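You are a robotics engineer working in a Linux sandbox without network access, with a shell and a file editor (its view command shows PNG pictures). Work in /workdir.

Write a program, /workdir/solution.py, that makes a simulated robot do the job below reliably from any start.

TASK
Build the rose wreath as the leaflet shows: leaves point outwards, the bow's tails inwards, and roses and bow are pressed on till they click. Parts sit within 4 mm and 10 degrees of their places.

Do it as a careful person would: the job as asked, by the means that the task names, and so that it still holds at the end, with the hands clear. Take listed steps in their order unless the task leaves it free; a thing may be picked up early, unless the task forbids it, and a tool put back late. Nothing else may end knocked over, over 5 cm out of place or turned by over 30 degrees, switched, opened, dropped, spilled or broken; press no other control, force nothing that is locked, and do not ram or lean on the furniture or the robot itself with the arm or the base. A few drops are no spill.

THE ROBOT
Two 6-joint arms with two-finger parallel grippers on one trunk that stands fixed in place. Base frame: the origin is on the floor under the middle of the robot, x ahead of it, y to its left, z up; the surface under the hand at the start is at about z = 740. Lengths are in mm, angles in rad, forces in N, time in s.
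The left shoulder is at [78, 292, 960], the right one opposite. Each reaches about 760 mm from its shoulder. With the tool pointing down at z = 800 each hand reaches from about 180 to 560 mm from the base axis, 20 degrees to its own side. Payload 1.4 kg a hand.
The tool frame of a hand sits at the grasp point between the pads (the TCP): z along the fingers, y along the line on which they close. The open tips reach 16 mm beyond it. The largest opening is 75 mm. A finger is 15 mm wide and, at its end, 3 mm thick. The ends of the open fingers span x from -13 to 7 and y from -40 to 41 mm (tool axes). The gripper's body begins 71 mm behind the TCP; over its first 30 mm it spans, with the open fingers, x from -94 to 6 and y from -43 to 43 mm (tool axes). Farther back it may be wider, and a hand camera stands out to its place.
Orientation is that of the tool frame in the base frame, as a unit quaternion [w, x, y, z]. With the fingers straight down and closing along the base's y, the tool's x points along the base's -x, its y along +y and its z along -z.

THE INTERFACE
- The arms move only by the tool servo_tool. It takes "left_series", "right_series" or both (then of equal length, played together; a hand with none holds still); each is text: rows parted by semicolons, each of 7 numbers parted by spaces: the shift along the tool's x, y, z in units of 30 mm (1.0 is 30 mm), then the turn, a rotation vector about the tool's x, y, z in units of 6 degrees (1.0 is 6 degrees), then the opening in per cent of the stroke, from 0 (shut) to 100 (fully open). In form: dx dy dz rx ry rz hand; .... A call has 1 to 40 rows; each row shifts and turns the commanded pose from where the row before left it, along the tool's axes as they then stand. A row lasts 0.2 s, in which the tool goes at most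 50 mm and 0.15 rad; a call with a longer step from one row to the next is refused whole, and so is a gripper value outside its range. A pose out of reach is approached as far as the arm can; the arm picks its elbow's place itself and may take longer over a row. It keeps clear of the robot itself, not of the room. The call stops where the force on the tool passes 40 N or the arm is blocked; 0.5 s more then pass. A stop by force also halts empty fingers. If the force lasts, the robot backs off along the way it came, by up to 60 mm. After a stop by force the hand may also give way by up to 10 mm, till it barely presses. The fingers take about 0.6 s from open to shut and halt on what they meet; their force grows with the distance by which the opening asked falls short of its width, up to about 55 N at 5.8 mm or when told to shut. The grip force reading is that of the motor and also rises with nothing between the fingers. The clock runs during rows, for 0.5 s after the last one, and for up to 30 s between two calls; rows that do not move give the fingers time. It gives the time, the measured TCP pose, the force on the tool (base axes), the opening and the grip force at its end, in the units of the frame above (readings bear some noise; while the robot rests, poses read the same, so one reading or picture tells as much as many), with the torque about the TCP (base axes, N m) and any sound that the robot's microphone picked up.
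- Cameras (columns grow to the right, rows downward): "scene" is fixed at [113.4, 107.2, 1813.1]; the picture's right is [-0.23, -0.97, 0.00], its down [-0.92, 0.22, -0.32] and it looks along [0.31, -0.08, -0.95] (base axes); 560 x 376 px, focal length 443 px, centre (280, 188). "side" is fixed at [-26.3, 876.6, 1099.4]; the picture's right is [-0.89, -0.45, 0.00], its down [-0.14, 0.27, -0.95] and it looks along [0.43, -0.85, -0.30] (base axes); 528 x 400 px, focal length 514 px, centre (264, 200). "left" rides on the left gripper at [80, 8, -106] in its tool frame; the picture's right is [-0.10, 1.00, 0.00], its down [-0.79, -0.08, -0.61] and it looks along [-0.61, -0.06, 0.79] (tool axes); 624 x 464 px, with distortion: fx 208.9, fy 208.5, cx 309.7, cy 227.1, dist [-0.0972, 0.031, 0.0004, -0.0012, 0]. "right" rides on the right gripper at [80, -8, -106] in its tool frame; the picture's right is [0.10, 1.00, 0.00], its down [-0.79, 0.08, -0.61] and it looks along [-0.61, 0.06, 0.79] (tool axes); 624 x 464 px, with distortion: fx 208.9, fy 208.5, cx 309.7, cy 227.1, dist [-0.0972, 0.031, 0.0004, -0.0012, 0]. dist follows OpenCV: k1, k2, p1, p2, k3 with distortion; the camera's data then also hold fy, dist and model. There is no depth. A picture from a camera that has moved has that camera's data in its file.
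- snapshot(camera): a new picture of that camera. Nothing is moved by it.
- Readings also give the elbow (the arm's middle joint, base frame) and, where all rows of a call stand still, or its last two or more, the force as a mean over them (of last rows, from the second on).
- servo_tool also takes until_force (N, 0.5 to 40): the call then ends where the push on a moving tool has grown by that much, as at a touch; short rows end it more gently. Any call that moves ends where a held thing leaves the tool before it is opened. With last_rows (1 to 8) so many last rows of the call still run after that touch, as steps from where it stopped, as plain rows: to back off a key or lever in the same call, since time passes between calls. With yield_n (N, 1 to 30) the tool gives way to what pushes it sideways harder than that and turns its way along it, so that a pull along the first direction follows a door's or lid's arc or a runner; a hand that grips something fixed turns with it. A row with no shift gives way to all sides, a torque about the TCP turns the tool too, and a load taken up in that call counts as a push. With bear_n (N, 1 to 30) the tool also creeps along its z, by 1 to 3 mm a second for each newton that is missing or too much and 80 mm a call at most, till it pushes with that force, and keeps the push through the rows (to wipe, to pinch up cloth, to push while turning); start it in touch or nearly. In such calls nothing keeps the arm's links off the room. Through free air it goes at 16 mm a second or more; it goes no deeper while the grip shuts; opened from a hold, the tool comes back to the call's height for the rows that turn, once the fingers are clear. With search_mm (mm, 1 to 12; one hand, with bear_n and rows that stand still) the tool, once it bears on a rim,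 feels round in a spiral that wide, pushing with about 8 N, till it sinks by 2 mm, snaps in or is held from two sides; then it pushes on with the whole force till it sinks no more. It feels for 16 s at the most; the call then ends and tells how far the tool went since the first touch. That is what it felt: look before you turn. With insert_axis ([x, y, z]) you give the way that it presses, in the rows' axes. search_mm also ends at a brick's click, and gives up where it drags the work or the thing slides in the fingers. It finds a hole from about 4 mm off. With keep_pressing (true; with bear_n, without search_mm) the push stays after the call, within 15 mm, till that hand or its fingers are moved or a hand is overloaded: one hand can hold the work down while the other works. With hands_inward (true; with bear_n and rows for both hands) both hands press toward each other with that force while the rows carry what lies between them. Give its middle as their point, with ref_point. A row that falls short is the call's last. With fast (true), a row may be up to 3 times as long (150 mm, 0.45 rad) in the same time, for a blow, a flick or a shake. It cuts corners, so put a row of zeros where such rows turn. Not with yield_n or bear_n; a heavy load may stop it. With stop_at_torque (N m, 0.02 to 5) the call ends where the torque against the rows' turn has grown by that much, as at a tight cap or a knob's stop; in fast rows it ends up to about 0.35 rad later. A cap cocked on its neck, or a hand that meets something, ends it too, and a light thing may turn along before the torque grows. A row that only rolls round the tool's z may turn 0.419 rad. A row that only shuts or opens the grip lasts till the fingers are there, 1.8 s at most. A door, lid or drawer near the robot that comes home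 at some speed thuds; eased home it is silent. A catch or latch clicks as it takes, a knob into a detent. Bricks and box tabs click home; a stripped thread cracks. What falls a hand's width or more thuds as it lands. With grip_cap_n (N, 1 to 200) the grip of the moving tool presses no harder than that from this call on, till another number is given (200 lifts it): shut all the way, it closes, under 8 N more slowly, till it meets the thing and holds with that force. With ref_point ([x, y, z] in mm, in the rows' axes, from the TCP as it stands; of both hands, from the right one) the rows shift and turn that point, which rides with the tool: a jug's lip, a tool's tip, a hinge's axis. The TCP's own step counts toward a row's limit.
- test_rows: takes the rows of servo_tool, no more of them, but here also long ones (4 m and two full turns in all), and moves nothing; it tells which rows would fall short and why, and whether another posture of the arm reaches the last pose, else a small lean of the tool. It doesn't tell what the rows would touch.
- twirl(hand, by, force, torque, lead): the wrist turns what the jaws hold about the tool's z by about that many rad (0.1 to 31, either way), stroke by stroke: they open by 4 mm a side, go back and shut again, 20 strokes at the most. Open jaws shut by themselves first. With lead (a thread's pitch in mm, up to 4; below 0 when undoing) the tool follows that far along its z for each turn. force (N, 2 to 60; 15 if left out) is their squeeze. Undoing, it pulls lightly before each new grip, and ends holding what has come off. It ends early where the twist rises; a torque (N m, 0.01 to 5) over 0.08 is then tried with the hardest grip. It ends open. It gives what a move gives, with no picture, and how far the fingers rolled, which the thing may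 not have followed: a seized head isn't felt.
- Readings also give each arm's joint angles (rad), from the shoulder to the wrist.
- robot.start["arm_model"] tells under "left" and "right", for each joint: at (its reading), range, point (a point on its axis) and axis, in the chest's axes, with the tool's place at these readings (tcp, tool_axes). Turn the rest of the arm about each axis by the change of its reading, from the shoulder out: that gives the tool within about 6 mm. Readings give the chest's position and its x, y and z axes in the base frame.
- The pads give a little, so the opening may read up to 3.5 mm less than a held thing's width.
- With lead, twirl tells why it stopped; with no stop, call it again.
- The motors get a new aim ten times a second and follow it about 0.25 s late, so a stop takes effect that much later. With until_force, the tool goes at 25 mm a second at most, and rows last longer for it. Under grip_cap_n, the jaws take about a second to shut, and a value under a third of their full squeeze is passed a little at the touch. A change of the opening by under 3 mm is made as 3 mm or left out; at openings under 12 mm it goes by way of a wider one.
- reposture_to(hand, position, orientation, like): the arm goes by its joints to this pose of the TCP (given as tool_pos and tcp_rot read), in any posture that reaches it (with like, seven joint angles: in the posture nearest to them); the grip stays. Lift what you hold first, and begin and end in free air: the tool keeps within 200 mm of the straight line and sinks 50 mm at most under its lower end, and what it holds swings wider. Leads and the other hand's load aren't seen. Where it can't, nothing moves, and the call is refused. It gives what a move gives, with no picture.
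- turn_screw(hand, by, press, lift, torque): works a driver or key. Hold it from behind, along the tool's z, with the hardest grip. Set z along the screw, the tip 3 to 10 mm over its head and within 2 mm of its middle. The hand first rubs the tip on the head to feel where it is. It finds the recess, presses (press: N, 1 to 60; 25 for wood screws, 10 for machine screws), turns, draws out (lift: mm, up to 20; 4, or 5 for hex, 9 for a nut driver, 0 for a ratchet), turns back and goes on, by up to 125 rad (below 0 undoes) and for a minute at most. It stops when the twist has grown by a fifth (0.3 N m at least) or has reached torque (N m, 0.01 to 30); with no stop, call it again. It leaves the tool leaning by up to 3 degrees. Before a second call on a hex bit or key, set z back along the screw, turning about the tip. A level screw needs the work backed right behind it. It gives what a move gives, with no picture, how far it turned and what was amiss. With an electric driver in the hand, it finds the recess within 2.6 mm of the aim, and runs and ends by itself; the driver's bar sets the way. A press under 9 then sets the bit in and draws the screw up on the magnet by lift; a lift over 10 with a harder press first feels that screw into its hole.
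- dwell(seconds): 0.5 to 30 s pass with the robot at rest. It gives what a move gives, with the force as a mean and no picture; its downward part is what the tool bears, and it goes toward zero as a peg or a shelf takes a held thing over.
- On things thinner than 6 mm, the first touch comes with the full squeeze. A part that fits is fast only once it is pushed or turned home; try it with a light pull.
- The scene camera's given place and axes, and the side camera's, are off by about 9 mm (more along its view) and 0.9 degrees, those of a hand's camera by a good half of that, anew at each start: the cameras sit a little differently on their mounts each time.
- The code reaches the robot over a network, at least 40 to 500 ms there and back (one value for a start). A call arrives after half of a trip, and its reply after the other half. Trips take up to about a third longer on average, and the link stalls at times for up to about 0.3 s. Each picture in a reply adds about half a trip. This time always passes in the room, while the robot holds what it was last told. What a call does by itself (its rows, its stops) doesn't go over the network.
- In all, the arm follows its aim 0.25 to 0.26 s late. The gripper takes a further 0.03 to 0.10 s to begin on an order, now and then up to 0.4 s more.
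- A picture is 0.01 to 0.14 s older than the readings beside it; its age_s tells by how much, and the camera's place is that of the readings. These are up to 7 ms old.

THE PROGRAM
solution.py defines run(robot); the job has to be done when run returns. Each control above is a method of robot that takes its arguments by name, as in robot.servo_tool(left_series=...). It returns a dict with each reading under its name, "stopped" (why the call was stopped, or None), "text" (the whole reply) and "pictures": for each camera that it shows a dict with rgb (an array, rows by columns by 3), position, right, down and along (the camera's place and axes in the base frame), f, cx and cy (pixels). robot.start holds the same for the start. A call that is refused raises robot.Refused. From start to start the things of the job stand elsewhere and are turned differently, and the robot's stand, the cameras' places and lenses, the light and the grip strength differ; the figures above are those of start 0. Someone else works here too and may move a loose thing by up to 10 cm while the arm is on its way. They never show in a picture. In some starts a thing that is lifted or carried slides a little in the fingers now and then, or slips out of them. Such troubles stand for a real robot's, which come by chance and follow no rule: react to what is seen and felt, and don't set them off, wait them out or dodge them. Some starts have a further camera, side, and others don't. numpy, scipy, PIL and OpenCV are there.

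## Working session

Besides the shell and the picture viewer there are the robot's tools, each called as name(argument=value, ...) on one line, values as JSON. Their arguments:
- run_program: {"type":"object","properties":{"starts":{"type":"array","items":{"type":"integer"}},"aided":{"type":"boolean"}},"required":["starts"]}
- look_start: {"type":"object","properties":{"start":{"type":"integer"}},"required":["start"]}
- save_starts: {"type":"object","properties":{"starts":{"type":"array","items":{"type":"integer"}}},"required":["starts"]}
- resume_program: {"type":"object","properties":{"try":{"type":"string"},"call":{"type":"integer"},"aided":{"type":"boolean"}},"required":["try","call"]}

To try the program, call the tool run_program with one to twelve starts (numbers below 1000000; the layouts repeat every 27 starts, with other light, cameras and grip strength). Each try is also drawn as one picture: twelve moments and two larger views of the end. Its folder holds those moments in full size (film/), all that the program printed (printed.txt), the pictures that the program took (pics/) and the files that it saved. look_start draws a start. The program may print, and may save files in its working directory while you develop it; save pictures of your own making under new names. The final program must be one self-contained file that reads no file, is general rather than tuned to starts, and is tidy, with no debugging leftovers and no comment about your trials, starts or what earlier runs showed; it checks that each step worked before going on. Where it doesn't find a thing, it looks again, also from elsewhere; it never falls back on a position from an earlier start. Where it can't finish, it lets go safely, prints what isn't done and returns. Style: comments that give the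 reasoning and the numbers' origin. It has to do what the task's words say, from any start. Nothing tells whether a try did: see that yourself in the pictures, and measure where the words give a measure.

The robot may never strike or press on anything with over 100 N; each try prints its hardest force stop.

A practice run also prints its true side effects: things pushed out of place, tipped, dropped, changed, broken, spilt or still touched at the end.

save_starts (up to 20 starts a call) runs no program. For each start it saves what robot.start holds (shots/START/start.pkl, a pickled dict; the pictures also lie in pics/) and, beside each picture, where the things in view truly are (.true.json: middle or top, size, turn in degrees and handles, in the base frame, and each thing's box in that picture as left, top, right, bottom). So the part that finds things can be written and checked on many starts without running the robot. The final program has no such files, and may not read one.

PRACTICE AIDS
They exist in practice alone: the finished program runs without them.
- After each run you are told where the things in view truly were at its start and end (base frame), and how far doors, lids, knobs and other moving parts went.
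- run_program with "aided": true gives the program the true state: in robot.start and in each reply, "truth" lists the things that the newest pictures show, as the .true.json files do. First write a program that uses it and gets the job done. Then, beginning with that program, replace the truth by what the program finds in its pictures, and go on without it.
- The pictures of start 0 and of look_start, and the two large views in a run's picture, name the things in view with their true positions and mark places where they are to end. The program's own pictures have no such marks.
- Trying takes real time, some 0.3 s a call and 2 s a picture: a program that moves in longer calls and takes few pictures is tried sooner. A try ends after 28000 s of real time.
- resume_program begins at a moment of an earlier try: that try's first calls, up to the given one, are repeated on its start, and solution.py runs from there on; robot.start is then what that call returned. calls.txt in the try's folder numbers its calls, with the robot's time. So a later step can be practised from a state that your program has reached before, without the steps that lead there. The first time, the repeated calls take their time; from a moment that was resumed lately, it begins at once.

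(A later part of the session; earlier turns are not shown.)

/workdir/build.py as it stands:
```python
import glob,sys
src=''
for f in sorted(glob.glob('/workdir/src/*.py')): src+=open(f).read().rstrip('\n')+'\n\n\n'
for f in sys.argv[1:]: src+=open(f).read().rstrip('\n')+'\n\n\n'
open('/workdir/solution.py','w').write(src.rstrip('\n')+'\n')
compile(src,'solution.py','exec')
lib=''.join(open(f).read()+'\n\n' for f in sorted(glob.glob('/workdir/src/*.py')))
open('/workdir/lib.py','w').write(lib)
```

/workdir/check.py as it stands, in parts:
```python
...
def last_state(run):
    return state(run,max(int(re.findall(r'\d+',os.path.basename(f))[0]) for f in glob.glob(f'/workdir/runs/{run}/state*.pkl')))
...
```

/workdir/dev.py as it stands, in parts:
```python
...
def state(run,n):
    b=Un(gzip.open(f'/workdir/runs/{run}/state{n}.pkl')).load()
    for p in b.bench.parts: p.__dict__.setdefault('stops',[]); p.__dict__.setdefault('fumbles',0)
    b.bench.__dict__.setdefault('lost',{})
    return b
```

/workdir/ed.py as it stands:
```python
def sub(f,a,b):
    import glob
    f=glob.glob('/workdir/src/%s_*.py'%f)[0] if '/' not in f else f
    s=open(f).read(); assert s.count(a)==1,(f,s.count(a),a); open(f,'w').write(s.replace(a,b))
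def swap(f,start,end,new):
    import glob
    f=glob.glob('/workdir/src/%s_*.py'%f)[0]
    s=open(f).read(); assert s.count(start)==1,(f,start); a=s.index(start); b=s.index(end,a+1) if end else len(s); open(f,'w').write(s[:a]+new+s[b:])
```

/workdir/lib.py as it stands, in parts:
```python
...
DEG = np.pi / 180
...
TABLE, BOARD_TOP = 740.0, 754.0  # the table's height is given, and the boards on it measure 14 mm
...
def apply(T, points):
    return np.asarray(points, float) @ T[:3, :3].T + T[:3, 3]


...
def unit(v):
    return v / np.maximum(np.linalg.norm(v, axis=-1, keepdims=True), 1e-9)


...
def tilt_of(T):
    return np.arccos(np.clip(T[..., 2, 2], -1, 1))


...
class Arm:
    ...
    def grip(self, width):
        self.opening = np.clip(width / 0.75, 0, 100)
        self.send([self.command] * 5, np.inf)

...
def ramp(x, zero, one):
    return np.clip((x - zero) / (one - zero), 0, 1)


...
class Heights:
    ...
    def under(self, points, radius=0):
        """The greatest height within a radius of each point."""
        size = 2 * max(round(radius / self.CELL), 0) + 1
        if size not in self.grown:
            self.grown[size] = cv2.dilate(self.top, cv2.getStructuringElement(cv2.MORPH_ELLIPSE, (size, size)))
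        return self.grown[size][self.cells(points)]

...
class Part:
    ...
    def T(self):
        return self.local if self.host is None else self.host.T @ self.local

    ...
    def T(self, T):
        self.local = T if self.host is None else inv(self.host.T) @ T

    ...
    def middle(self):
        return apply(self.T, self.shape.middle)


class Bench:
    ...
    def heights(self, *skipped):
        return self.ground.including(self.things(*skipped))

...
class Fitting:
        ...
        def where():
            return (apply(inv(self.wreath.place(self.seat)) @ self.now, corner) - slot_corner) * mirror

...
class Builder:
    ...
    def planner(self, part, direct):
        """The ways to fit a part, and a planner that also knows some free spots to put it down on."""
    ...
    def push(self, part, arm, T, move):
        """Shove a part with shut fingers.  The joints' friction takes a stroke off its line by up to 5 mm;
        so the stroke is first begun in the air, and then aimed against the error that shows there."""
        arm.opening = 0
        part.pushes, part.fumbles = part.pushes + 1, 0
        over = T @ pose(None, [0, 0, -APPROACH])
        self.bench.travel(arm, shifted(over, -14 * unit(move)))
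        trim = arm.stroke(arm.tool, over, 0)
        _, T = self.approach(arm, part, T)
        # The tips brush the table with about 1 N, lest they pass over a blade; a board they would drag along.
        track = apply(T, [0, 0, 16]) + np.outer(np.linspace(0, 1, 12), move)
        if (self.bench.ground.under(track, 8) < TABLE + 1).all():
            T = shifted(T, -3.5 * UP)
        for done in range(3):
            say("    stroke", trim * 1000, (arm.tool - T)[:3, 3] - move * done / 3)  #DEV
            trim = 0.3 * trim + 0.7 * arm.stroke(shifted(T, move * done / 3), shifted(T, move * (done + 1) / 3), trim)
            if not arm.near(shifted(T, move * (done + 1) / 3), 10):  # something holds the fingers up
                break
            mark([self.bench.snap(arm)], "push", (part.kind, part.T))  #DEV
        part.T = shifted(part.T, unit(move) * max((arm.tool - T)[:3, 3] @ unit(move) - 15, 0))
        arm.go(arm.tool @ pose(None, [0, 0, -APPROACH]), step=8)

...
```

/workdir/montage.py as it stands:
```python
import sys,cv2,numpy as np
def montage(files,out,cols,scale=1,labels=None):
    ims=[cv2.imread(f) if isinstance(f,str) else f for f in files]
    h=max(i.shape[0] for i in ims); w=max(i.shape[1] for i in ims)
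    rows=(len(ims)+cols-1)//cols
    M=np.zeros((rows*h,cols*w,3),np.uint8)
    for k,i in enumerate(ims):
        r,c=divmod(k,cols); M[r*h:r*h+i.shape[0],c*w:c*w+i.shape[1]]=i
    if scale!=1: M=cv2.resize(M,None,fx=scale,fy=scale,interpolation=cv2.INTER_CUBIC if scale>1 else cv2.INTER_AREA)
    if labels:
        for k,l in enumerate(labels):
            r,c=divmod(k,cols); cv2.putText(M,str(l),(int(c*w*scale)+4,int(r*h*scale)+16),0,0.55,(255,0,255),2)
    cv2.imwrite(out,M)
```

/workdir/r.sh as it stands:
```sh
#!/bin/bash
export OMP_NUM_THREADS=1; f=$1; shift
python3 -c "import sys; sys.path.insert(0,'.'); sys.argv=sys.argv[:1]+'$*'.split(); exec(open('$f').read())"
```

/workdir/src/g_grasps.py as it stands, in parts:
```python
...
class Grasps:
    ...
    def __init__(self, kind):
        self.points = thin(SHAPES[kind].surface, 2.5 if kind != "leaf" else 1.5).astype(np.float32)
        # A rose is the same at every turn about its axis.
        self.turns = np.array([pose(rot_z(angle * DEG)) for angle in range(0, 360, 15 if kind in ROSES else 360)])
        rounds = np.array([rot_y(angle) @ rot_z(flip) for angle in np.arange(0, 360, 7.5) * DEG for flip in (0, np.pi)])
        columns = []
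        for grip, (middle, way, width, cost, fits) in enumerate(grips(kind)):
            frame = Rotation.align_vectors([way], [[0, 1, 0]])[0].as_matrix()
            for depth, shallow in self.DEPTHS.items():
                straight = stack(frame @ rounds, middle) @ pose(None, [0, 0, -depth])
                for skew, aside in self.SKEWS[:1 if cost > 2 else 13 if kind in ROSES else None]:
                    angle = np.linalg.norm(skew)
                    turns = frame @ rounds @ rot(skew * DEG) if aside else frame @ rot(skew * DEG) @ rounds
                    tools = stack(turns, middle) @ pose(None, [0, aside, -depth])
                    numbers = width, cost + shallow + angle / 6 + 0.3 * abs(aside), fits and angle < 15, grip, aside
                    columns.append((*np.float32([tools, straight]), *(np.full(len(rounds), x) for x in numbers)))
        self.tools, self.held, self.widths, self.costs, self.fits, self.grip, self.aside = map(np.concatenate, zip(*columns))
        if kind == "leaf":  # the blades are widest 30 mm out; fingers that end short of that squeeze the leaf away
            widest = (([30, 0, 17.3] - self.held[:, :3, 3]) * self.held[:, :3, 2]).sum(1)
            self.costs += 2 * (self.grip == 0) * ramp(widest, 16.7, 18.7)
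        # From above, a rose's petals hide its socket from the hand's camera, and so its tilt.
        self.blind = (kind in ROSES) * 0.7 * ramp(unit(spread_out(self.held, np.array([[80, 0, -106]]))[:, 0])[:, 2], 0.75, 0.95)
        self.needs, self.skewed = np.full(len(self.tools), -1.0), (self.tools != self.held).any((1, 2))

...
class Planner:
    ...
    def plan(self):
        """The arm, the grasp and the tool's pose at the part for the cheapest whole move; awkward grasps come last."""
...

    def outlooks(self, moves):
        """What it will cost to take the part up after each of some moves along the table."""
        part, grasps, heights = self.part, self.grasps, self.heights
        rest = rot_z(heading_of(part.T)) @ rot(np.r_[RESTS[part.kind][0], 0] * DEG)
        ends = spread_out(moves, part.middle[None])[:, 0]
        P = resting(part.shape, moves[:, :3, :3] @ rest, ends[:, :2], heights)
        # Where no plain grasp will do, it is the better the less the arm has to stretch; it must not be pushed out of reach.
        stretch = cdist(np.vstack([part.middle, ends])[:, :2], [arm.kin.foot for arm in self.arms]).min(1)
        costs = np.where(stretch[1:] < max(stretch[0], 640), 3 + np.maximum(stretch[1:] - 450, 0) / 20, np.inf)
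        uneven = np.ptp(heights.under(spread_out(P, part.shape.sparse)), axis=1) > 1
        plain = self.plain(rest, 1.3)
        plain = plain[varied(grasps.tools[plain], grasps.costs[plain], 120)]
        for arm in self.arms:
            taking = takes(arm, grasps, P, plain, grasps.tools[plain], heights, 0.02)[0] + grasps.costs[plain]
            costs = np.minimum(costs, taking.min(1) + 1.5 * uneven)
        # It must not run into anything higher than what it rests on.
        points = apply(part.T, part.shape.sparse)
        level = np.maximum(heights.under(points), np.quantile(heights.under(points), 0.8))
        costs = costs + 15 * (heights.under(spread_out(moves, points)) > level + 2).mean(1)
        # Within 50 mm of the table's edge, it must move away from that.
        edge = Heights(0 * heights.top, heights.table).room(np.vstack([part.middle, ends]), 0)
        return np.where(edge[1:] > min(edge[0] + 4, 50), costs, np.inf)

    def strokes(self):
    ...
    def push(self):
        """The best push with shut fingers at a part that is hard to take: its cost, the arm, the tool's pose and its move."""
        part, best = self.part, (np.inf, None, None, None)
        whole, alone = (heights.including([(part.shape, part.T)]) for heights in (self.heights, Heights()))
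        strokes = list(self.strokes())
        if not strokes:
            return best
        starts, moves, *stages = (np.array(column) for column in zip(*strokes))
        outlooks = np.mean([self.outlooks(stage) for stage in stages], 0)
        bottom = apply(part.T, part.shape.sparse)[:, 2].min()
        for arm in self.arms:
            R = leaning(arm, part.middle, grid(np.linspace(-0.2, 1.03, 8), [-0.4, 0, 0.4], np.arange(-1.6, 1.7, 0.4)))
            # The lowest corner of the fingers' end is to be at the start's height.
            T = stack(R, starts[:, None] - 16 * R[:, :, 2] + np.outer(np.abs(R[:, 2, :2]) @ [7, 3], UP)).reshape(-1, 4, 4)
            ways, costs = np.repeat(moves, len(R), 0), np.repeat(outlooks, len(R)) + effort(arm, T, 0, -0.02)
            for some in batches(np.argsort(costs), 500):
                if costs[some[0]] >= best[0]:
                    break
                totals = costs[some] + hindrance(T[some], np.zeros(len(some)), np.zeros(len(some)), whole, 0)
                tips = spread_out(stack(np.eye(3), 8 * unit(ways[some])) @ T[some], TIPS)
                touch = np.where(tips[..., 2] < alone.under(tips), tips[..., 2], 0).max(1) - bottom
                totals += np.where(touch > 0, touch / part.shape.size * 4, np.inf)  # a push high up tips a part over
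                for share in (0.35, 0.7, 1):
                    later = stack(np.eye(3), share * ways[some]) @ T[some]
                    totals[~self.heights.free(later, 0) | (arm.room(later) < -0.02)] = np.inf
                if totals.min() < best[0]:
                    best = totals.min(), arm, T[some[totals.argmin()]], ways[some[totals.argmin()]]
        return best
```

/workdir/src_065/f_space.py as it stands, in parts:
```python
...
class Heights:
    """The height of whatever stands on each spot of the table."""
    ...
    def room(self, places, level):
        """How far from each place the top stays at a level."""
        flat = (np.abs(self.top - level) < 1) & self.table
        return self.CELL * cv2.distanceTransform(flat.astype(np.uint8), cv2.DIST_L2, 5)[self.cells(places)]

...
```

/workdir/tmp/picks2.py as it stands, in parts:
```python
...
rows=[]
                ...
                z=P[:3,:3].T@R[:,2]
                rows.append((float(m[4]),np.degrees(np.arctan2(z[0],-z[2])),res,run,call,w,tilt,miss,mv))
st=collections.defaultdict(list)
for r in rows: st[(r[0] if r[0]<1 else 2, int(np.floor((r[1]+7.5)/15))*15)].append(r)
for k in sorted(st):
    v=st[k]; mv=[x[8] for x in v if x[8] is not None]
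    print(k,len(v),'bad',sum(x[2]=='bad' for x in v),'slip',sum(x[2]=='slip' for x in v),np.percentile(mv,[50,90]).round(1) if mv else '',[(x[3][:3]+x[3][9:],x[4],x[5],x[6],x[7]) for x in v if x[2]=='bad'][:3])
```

View /workdir/tmp/seen.png

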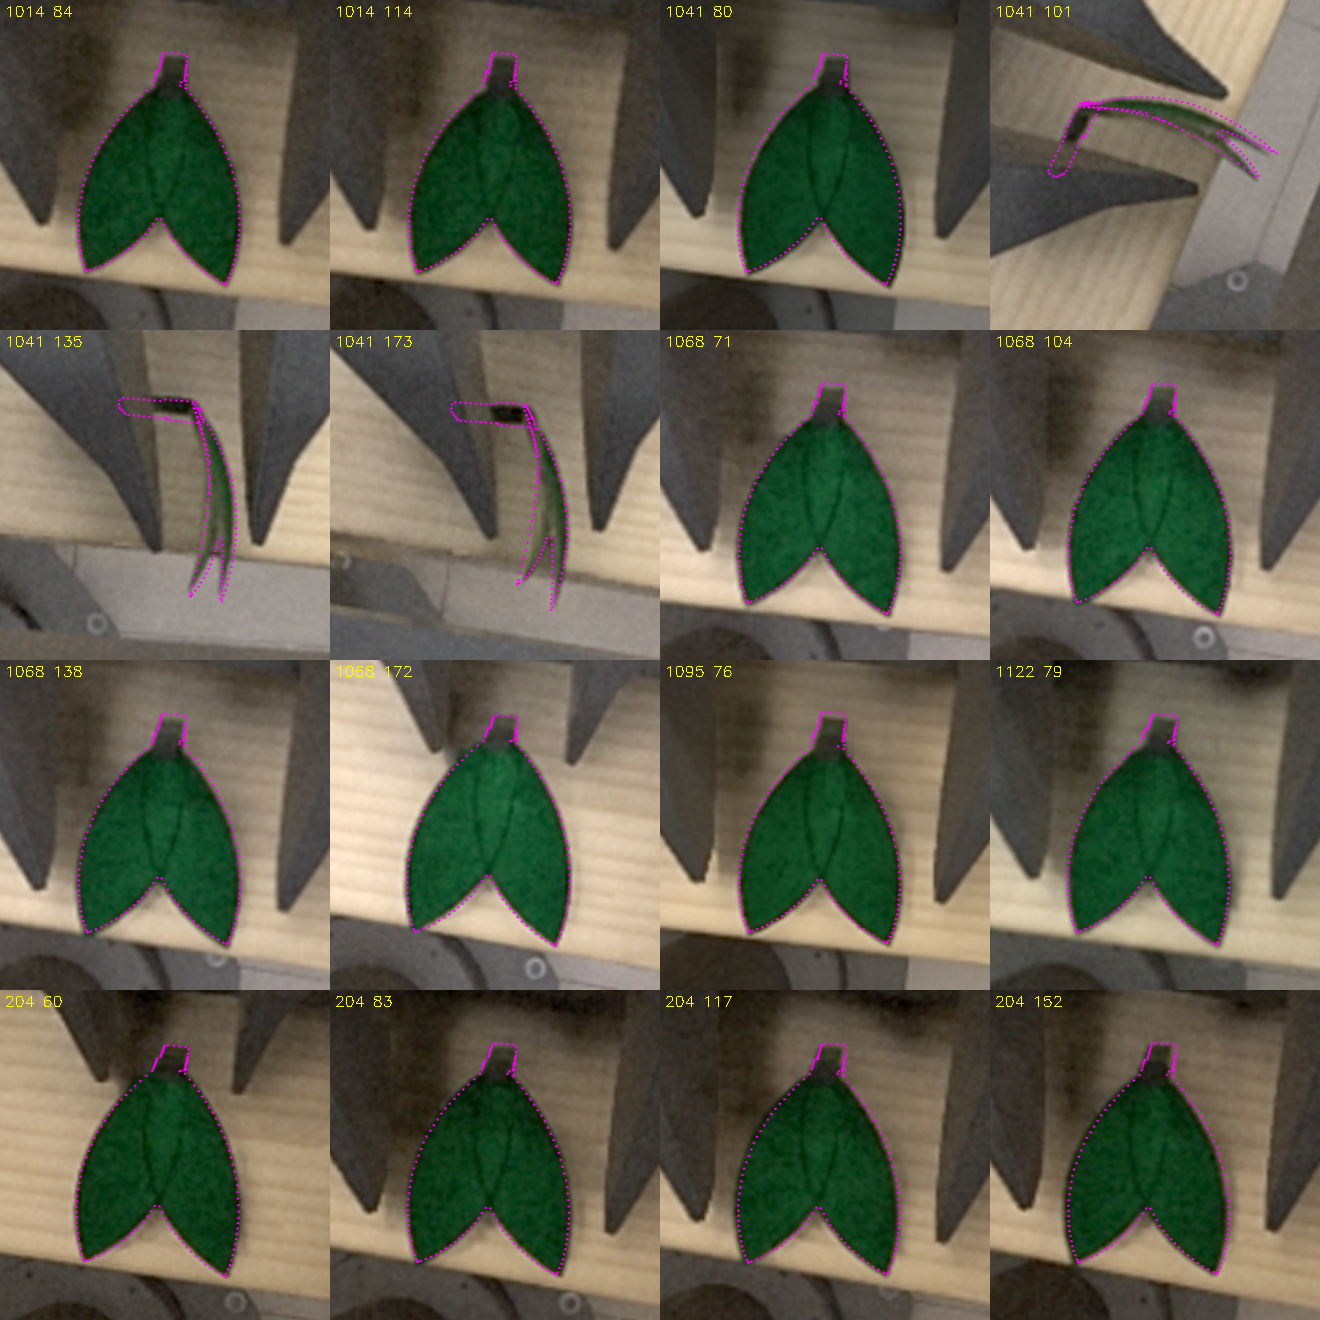

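```bash
cd /workdir && export OMP_NUM_THREADS=1; grep -n "def finger_back" -B12 -A28 src/f_space.py; python3 - <<'E'
s=open('tmp/picks2.py').read()
s=s.replace("rows.append((float(m[4]),np.degrees(np.arctan2(z[0],-z[2])),","x=P[:3,:3].T@R[:,0]; rows.append((float(m[4]),np.degrees(np.arctan2(z[0],-z[2])),x[0]*-z[2]+x[2]*z[0]>0,")
s=s[:s.index("st=collections.defaultdict(list)\nfor r in rows")]+'''st=collections.defaultdict(list)
for r in rows:
    if r[0]<1: st[('front to tips' if r[2] else 'back to tips', int(np.floor((r[1]+7.5)/15))*15,r[0])].append(r)
for k in sorted(st):
    v=st[k]
    if k[1]>=30: print(k,len(v),'bad',sum(x[3]=='bad' for x in v),'slip',sum(x[3]=='slip' for x in v),sorted({int(x[4].split('start')[1])%27 for x in v}) if k[1]>30 else '')
'''
open('tmp/picks3.py','w').write(s)
E
./r.sh tmp/picks3.py
```

```text
11-    """The same points carried by each pose of a stack."""
12-    return points.astype(np.float32) @ T[:, :3, :3].transpose(0, 2, 1).astype(np.float32) + T[:, None, :3, 3].astype(np.float32)
13-
14-
15-def grid(*axes):
16-    return np.stack(np.meshgrid(*axes, indexing="ij"), -1).reshape(-1, len(axes))
17-
18-
19-def batches(items, size):
20-    return np.array_split(items, len(items) // size + 1)
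21-
22-
23:def finger_back(z):
24-    """The tool's x at a finger's sloping back; its straight front is at 7 and its end at z = 16."""
25-    return np.interp(z, [-64, -45, -20, 4, 16], [-94.5, -56.5, -34.5, -13.5, -7])
26-
27-
28-def finger_points(depths, spacing):
29-    """Points on both faces of both fingers of a shut gripper."""
30-    return np.array([[x, side * y, z] for z in depths for side in (-1, 1)
31-                     for x in np.linspace(finger_back(z), 7, int((7 - finger_back(z)) / spacing) + 2)
32-                     for y in (0.01, np.interp(z, [-64, -45, -20, 4, 16], [24, 21, 8, 4.5, 3]))])
33-
34-
35-TIPS = finger_points((16, 12, 7, 1, -5, -11), 5)
36-PLATES = finger_points((-21, -33, -45, -55, -64), 14)
37-BODY = np.vstack([grid(np.linspace(-94, 6, 8), np.linspace(-45, 45, 7), [-72]),  # the rail
38-                  *(circle(radius, z, 14, (-44, 0)) for radius, z in ((45, -95), (32, -115), (50, -138), (62, -160), (62, -195))),
39-                  grid(np.linspace(0, 70, 6), [0], [-111]),  # the camera's rod, and its cube of 24 mm
40-                  grid([-12, 12], [-20, 0, 20], [-12, 12]) @ rot_y(-0.66).T + [87.3, 0, -115.5]])
41-WRIST = np.array([-44.0, 0, -166])  # a motor stands out from here, away from the robot
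42-# Balls that hold a hand, for keeping the two arms apart: x, y, z and radius.
43-BALLS = np.array([[0, 0, 0, 42], [-25, 0, -42, 62], [-44, 0, -85, 70], [*WRIST, 70], [35, 0, -111, 25], [87, 0, -115, 28]])
44-
45-
46-def arm_balls(arm, q):
47-    tool, joints, axes = arm.kin.chain(q)
48-    joints[1:4] -= np.outer((joints[1:4] - joints[0]) @ axes[1], axes[1])
49-    across = np.cross(UP, unit(joints[3] - joints[0]))
50-    over = unit(np.cross(joints[3] - joints[2], across))  # the forearm runs above the line of its joints
51-    motor = apply(tool, WRIST) + 65 * unit(np.cross(tool[:3, 2], across))
('back to tips', 30, 0.0) 42 bad 0 slip 0 
('back to tips', 30, 0.1) 136 bad 0 slip 0 
('back to tips', 30, 0.2) 74 bad 1 slip 0 
('back to tips', 30, 0.6) 10 bad 2 slip 0 
('back to tips', 45, 0.1) 9 bad 0 slip 0 [2, 5, 7, 8, 14, 15, 17, 21]
('back to tips', 45, 0.2) 29 bad 0 slip 0 [1, 4, 6, 7, 8, 12, 14, 15, 16, 17, 18, 19, 22]
('back to tips', 45, 0.6) 1 bad 1 slip 0 [12]
('back to tips', 60, 0.2) 18 bad 0 slip 1 [0, 5, 9, 11, 12, 13, 22]
('back to tips', 60, 0.6) 6 bad 0 slip 0 [5, 9, 12, 13]
('back to tips', 75, 0.2) 8 bad 0 slip 0 [2, 7, 13, 15, 18, 19]
('back to tips', 75, 0.6) 8 bad 1 slip 1 [0, 15, 18, 19]
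('back to tips', 90, 0.6) 2 bad 0 slip 0 [7, 10]
('front to tips', 30, 0.0) 1 bad 1 slip 0 
('front to tips', 30, 0.1) 21 bad 0 slip 0 
('front to tips', 30, 0.2) 30 bad 0 slip 0 
('front to tips', 45, 0.1) 1 bad 0 slip 0 [22]
('front to tips', 45, 0.2) 3 bad 1 slip 0 [10, 23]
('front to tips', 45, 0.6) 3 bad 0 slip 0 [10, 23]
('front to tips', 60, 0.6) 1 bad 0 slip 0 [15]
('front to tips', 75, 0.6) 1 bad 0 slip 0 [15]
('front to tips', 120, 0.2) 1 bad 1 slip 0 [16]
```

```bash
cd /workdir && export OMP_NUM_THREADS=1 && cp src_065/g_grasps.py src/g_grasps.py && cat > tmp/e.py <<'E'
from ed import *
sub('g','''        # From above, a rose's petals''','''        if kind == "leaf":  # fingers that reach along the blades with their front corners uppermost squeeze the leaf away
            self.costs += 3 * ((self.grip == 0) & (self.held[:, 2, 0] > 0)) * ramp(self.held[:, 0, 2], 0.65, 0.87)
        # From above, a rose's petals''')
sub('g','''    def outlooks(self, moves):''','''    def inland(self, places):
        """Whether the part gets away from the table's edge by going to each place, or else stays 50 mm from it."""
        edge = Heights(0 * self.heights.top, self.heights.table).room(np.vstack([self.part.middle, places]), 0)
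        return edge[1:] > min(edge[0] + 4, 50)

    def outlooks(self, moves):''')
sub('g','''        # Within 50 mm of the table's edge, it must move away from that.
        edge = Heights(0 * heights.top, heights.table).room(np.vstack([part.middle, ends]), 0)
        return np.where(edge[1:] > min(edge[0] + 4, 50), costs, np.inf)
''','''        return np.where(self.inland(ends), costs, np.inf)
''')
sub('g','''        outlooks = np.mean([self.outlooks(stage) for stage in stages], 0)
''','''        outlooks = np.mean([self.outlooks(stage) for stage in stages], 0)
        outlooks[~self.inland(part.middle + 8 * unit(moves))] = np.inf  # it may go straight on instead of swinging
''')
E
./r.sh tmp/e.py; grep -n "CELL" src/f_space.py | head -3; python3 build.py exps/dev.py exps/x.py; cat exps/x.py; cat > tmp/o.py <<'E'
from check import *
for run,n in (('066_start1068',53),('067_start1122',None),('067_start1095',None),('067_start1041',None),('067_start204',None),('066_start204',135)):
    b=state(run,n) if n else last_state(run); p=min((p for p in b.bench.parts if p.kind=='leaf'),key=lambda p:p.middle[0])
    pl=b.planner(p,True)[1]; G=pl.grasps
    arm,g,T=pl.plan(); print(run,p.middle.round(),arm.side,G.grip[g],G.costs[g],round(pl.cost,1),round(180-tilt_of(T)/DEG),pl.easiest,end=' ')
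    o,a,T,m=pl.push(); print('push',o,*( [a.side,apply(T,[0,0,16]).round(),m.round()] if a else []))
E
./r.sh tmp/o.py
```

```text
64:    CELL, CORNER, SIZE = 2.0, np.array([60.0, -820.0]), np.array([450, 820])
74:        return tuple(np.clip(((points[..., i] - self.CORNER[i]) / self.CELL + 0.5).astype(int), 0, self.SIZE[i] - 1)
78:        return np.linalg.norm(np.moveaxis(np.indices(self.SIZE), 0, 2) * self.CELL + self.CORNER - point[:2], axis=2) < radius
_cp=checkpoint
def checkpoint(b):
    _cp(b)
    if ROBOT.n>2400: print('cut off'); raise Trouble('dev limit')
066_start1068 [ 212. -140.  742.] right 1 2.1 7.3 19 2.1 push 4.353162152762688 right [ 180. -147.  744.] [ 31. -16.   0.]
067_start1122 [ 213. -137.  742.] right 1 2.1 7.3 19 2.1 push 4.447818096521043 right [ 180. -152.  744.] [ 22. -11.   0.]
067_start1095 [ 213. -139.  742.] right 1 1.75 6.9 20 1.75 push 4.4588143068921156 right [ 179. -157.  743.] [30. -3.  0.]
067_start1041 [ 196. -124.  750.] left 3 2.05 8.8 29 2.0 push 5.431092928894717 left [ 207. -111.  746.] [35.  5.  0.]
067_start204 [ 213. -138.  741.] right 0 3.6 9.2 35 3.6 push 3.69139017023588 right [ 182. -158.  744.] [30. -0.  0.]
066_start204 [ 203. -138.  739.] right 1 1.75 7.0 20 1.75 push inf
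```

```bash
cd /workdir && sed -n 58,150p src/f_space.py
```

```text
    return (np.linalg.norm(first[0][:, None] - second[0], axis=2) - first[1][:, None] - second[1]).min()


class Heights:
    """The height of whatever stands on each spot of the table."""

    CELL, CORNER, SIZE = 2.0, np.array([60.0, -820.0]), np.array([450, 820])

    def __init__(self, top=None, table=None):
        if top is None:
            top = np.full(self.SIZE, TABLE, np.float32)
            top[:54] = 888  # the arms keep clear of the robot's own bar, which test_rows shows to end at x = 168
        self.top, self.table = top, table  # the second tells which spots belong to the work space on the table
        self.grown = {}

    def cells(self, points):
        return tuple(np.clip(((points[..., i] - self.CORNER[i]) / self.CELL + 0.5).astype(int), 0, self.SIZE[i] - 1)
                     for i in (0, 1))

    def within(self, point, radius):
        return np.linalg.norm(np.moveaxis(np.indices(self.SIZE), 0, 2) * self.CELL + self.CORNER - point[:2], axis=2) < radius

    def including(self, things):
        top = self.top.copy()
        for shape, T in things:
            points = apply(T, shape.surface)
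            np.maximum.at(top, self.cells(points), points[:, 2])
        return Heights(np.maximum(top, cv2.medianBlur(top, 3)), self.table)

    def under(self, points, radius=0):
        """The greatest height within a radius of each point."""
        size = 2 * max(round(radius / self.CELL), 0) + 1
        if size not in self.grown:
            self.grown[size] = cv2.dilate(self.top, cv2.getStructuringElement(cv2.MORPH_ELLIPSE, (size, size)))
        return self.grown[size][self.cells(points)]

    def room(self, places, level):
        """How far from each place the top stays at a level."""
        flat = (np.abs(self.top - level) < 1) & self.table
        return self.CELL * cv2.distanceTransform(flat.astype(np.uint8), cv2.DIST_L2, 5)[self.cells(places)]

    def clears(self, T, points, beside, above, widths=None):
        """For each pose, whether these points keep their distances; widths opens points on the fingers."""
        world = spread_out(T, points)
        if widths is not None:
            aside = T[:, None, :3, 1] * np.reshape(widths, (-1, 1, 1)) / 2
            world += np.sign(points[:, 1:2]).astype(np.float32) * aside.astype(np.float32)
        return (world[..., 2] - self.under(world, beside)).min(1, initial=np.inf) > above

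    def free(self, T, widths, beside=0, above=0):
        """For each tool pose, whether the hand touches nothing; the distances add to the least ones."""
        motor = spread_out(T, WRIST[None])[:, 0] + 60 * unit([1, 0, 0] - T[:, :3, 2] * T[:, :1, 2])
        widths, free = np.broadcast_to(widths, len(T)), motor[:, 2] - self.under(motor, 56) > 45
        for points, side, top, opens in ((TIPS, 2, 1, True), (BODY, 8, 4, False), (PLATES, 8, 3, True)):
            free[free] = self.clears(T[free], points, side + beside, top + above, widths[free] if opens else None)
        return free
```

```bash
cd /workdir && export OMP_NUM_THREADS=1 && cat > tmp/e.py <<'E'
from ed import *
sub('g','self.costs += 3 * ((self.grip == 0)','self.costs += 4 * ((self.grip == 0)')
sub('k','''        # The tips brush the table with about 1 N, lest they pass over a blade; a board they would drag along.
''','''        # The tips brush the table with about 1 N, lest they pass over a blade; on a board or an edge they would catch.
''')
sub('k','''        if (self.bench.ground.under(track, 8) < TABLE + 1).all():''','''        if self.bench.ground.room(track, TABLE).min() > 8:''')
E
./r.sh tmp/e.py; grep -n "def map_table" -A45 src/*.py | cut -d- -f3- | cut -c1-150
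```

```text
src/fa_find.py:185:def map_table(views, boards):
    """The heights of the boards and of all tall things: whatever no picture sees the bare top through."""
    ground = Heights().including([(BOARD, lying(place)) for place in boards])
    step, levels = 5, np.arange(0, 330, 15)
    spots = ground.CORNER + ground.CELL * np.moveaxis(np.indices(ground.SIZE // step), 0, 2) * step
    points = np.array([np.dstack([spots, np.full(spots.shape[:2], TABLE + level)]) for level in levels], np.float32)
    empty, table = np.zeros(points.shape[:3], np.uint8), table_top(views, boards, spots)
    for view in views:
        bare = np.uint8(255) * (view.paint("wood") > 128)
        for place in boards:
            BOARD.draw(view, lying(place), bare, value=255)
        pixels, seen = view.sees(points)
        empty += seen & (sample(cv2.erode(bare, np.ones((3, 3))), pixels) > 128)
    tall = np.cumprod(empty == 0, 0).sum(0).astype(np.float32) * levels[1] * table
    # The space round and in front of the boards is kept for the parts; seen only from afar, these can pass for something tall.
    beside = np.abs(spots[..., 1] - boards[:, 1].mean()) < np.ptp(boards[:, 1]) / 2 + BOARD_HALF[1] + 130
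    tall[spots[..., 0] < boards[:, 0].min() - np.where(beside, 0, BOARD_HALF[0] + 40)] = 0
    # The parts' own blobs are lower and narrower than this; they are found and mapped one by one.
    tall = cv2.morphologyEx(tall * (tall > 50), cv2.MORPH_OPEN, np.ones((3, 3)))
    # Wood-coloured print lets a picture see through a thing, so dents are filled.
    tall = cv2.dilate(np.where(tall > 0, cv2.morphologyEx(tall, cv2.MORPH_CLOSE, np.ones((1, 25))), 0), np.ones((3, 3)))
    # The parts lie within 130 mm of the boards, and may be moved by 100 more; what lies farther off is not touched.
    reach = np.ptp(boards[:, :2], axis=0) / 2 + BOARD_HALF + 230
    table &= (np.abs(spots - boards[:, :2].mean(0)) < reach).all(2)
    spread = [cv2.resize(image, tuple(ground.SIZE[::-1]), interpolation=cv2.INTER_NEAREST) for image in (tall, table)]
    return Heights(np.maximum(ground.top, TABLE + spread[0]).astype(np.float32), spread[1] > 0)


def find_parts(views, ground, known, missing, closer, add):
    """Look in the pictures for the missing parts, beside the known things; the big ones come first.

    known and missing give the present lists, closer takes near pictures of a point, and add notes a find."""
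    colours, doubts = Colours([view.behind(known()) for view in views], ground), []

    def identify(kinds, point, pictures, least):
        things = [(shape, T) for shape, T in known() if np.linalg.norm(apply(T, shape.middle) - point) < 190]
        if len(pictures) < 2:
            return FOUND / 2
        pictures = [view.behind(things) for view in pictures]
        quality, kind, T = search(kinds, point, 35 if kinds is ARCS else 16, pictures, ground.including(things))
        say("  find", kind, point[:2], "heat %.2f quality %.2f" % (heat, quality), "close" * (least == FOUND), getattr(search, "last", 0))  #DEV
        mark(pictures * (least == FOUND), "find %.2f" % quality, (kind, T))  #DEV
        if quality > least and kind in missing():
            add(kind, T)
        return quality
```

```bash
cd /workdir && export OMP_NUM_THREADS=1 && python3 build.py exps/dev.py exps/x.py && grep -c truth solution.py; grep -n "truth" solution.py | head
```

```text
6
2899:    def __init__(s,r,n=0): s.r,s.n,s.start,s.Refused,s.truth=r,n,r.start,r.Refused,r.start.get('truth')
2904:            if r.get('truth'): s.truth=r['truth']
2975:        robot.snapshot(camera='scene'); get=lambda n:[np.array(t['centre'][:2],float) for t in robot.truth if n in t['name']]
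2978:        y*=np.sign(np.cross(np.r_[lo-far,0],np.r_[y,0])[2]); yaw=[t['yaw'] for t in robot.truth if 'looped' in t['name']][0]
2982:    if ROBOT.truth:
2983:        ROBOT.snapshot(camera='scene'); v=verdict([(t['name'],t['centre'],t['yaw']) for t in ROBOT.truth if re.search('arc|leaf s|wreath rose|bow',t['name'])]); say('VERDICT',v); print(v)
```

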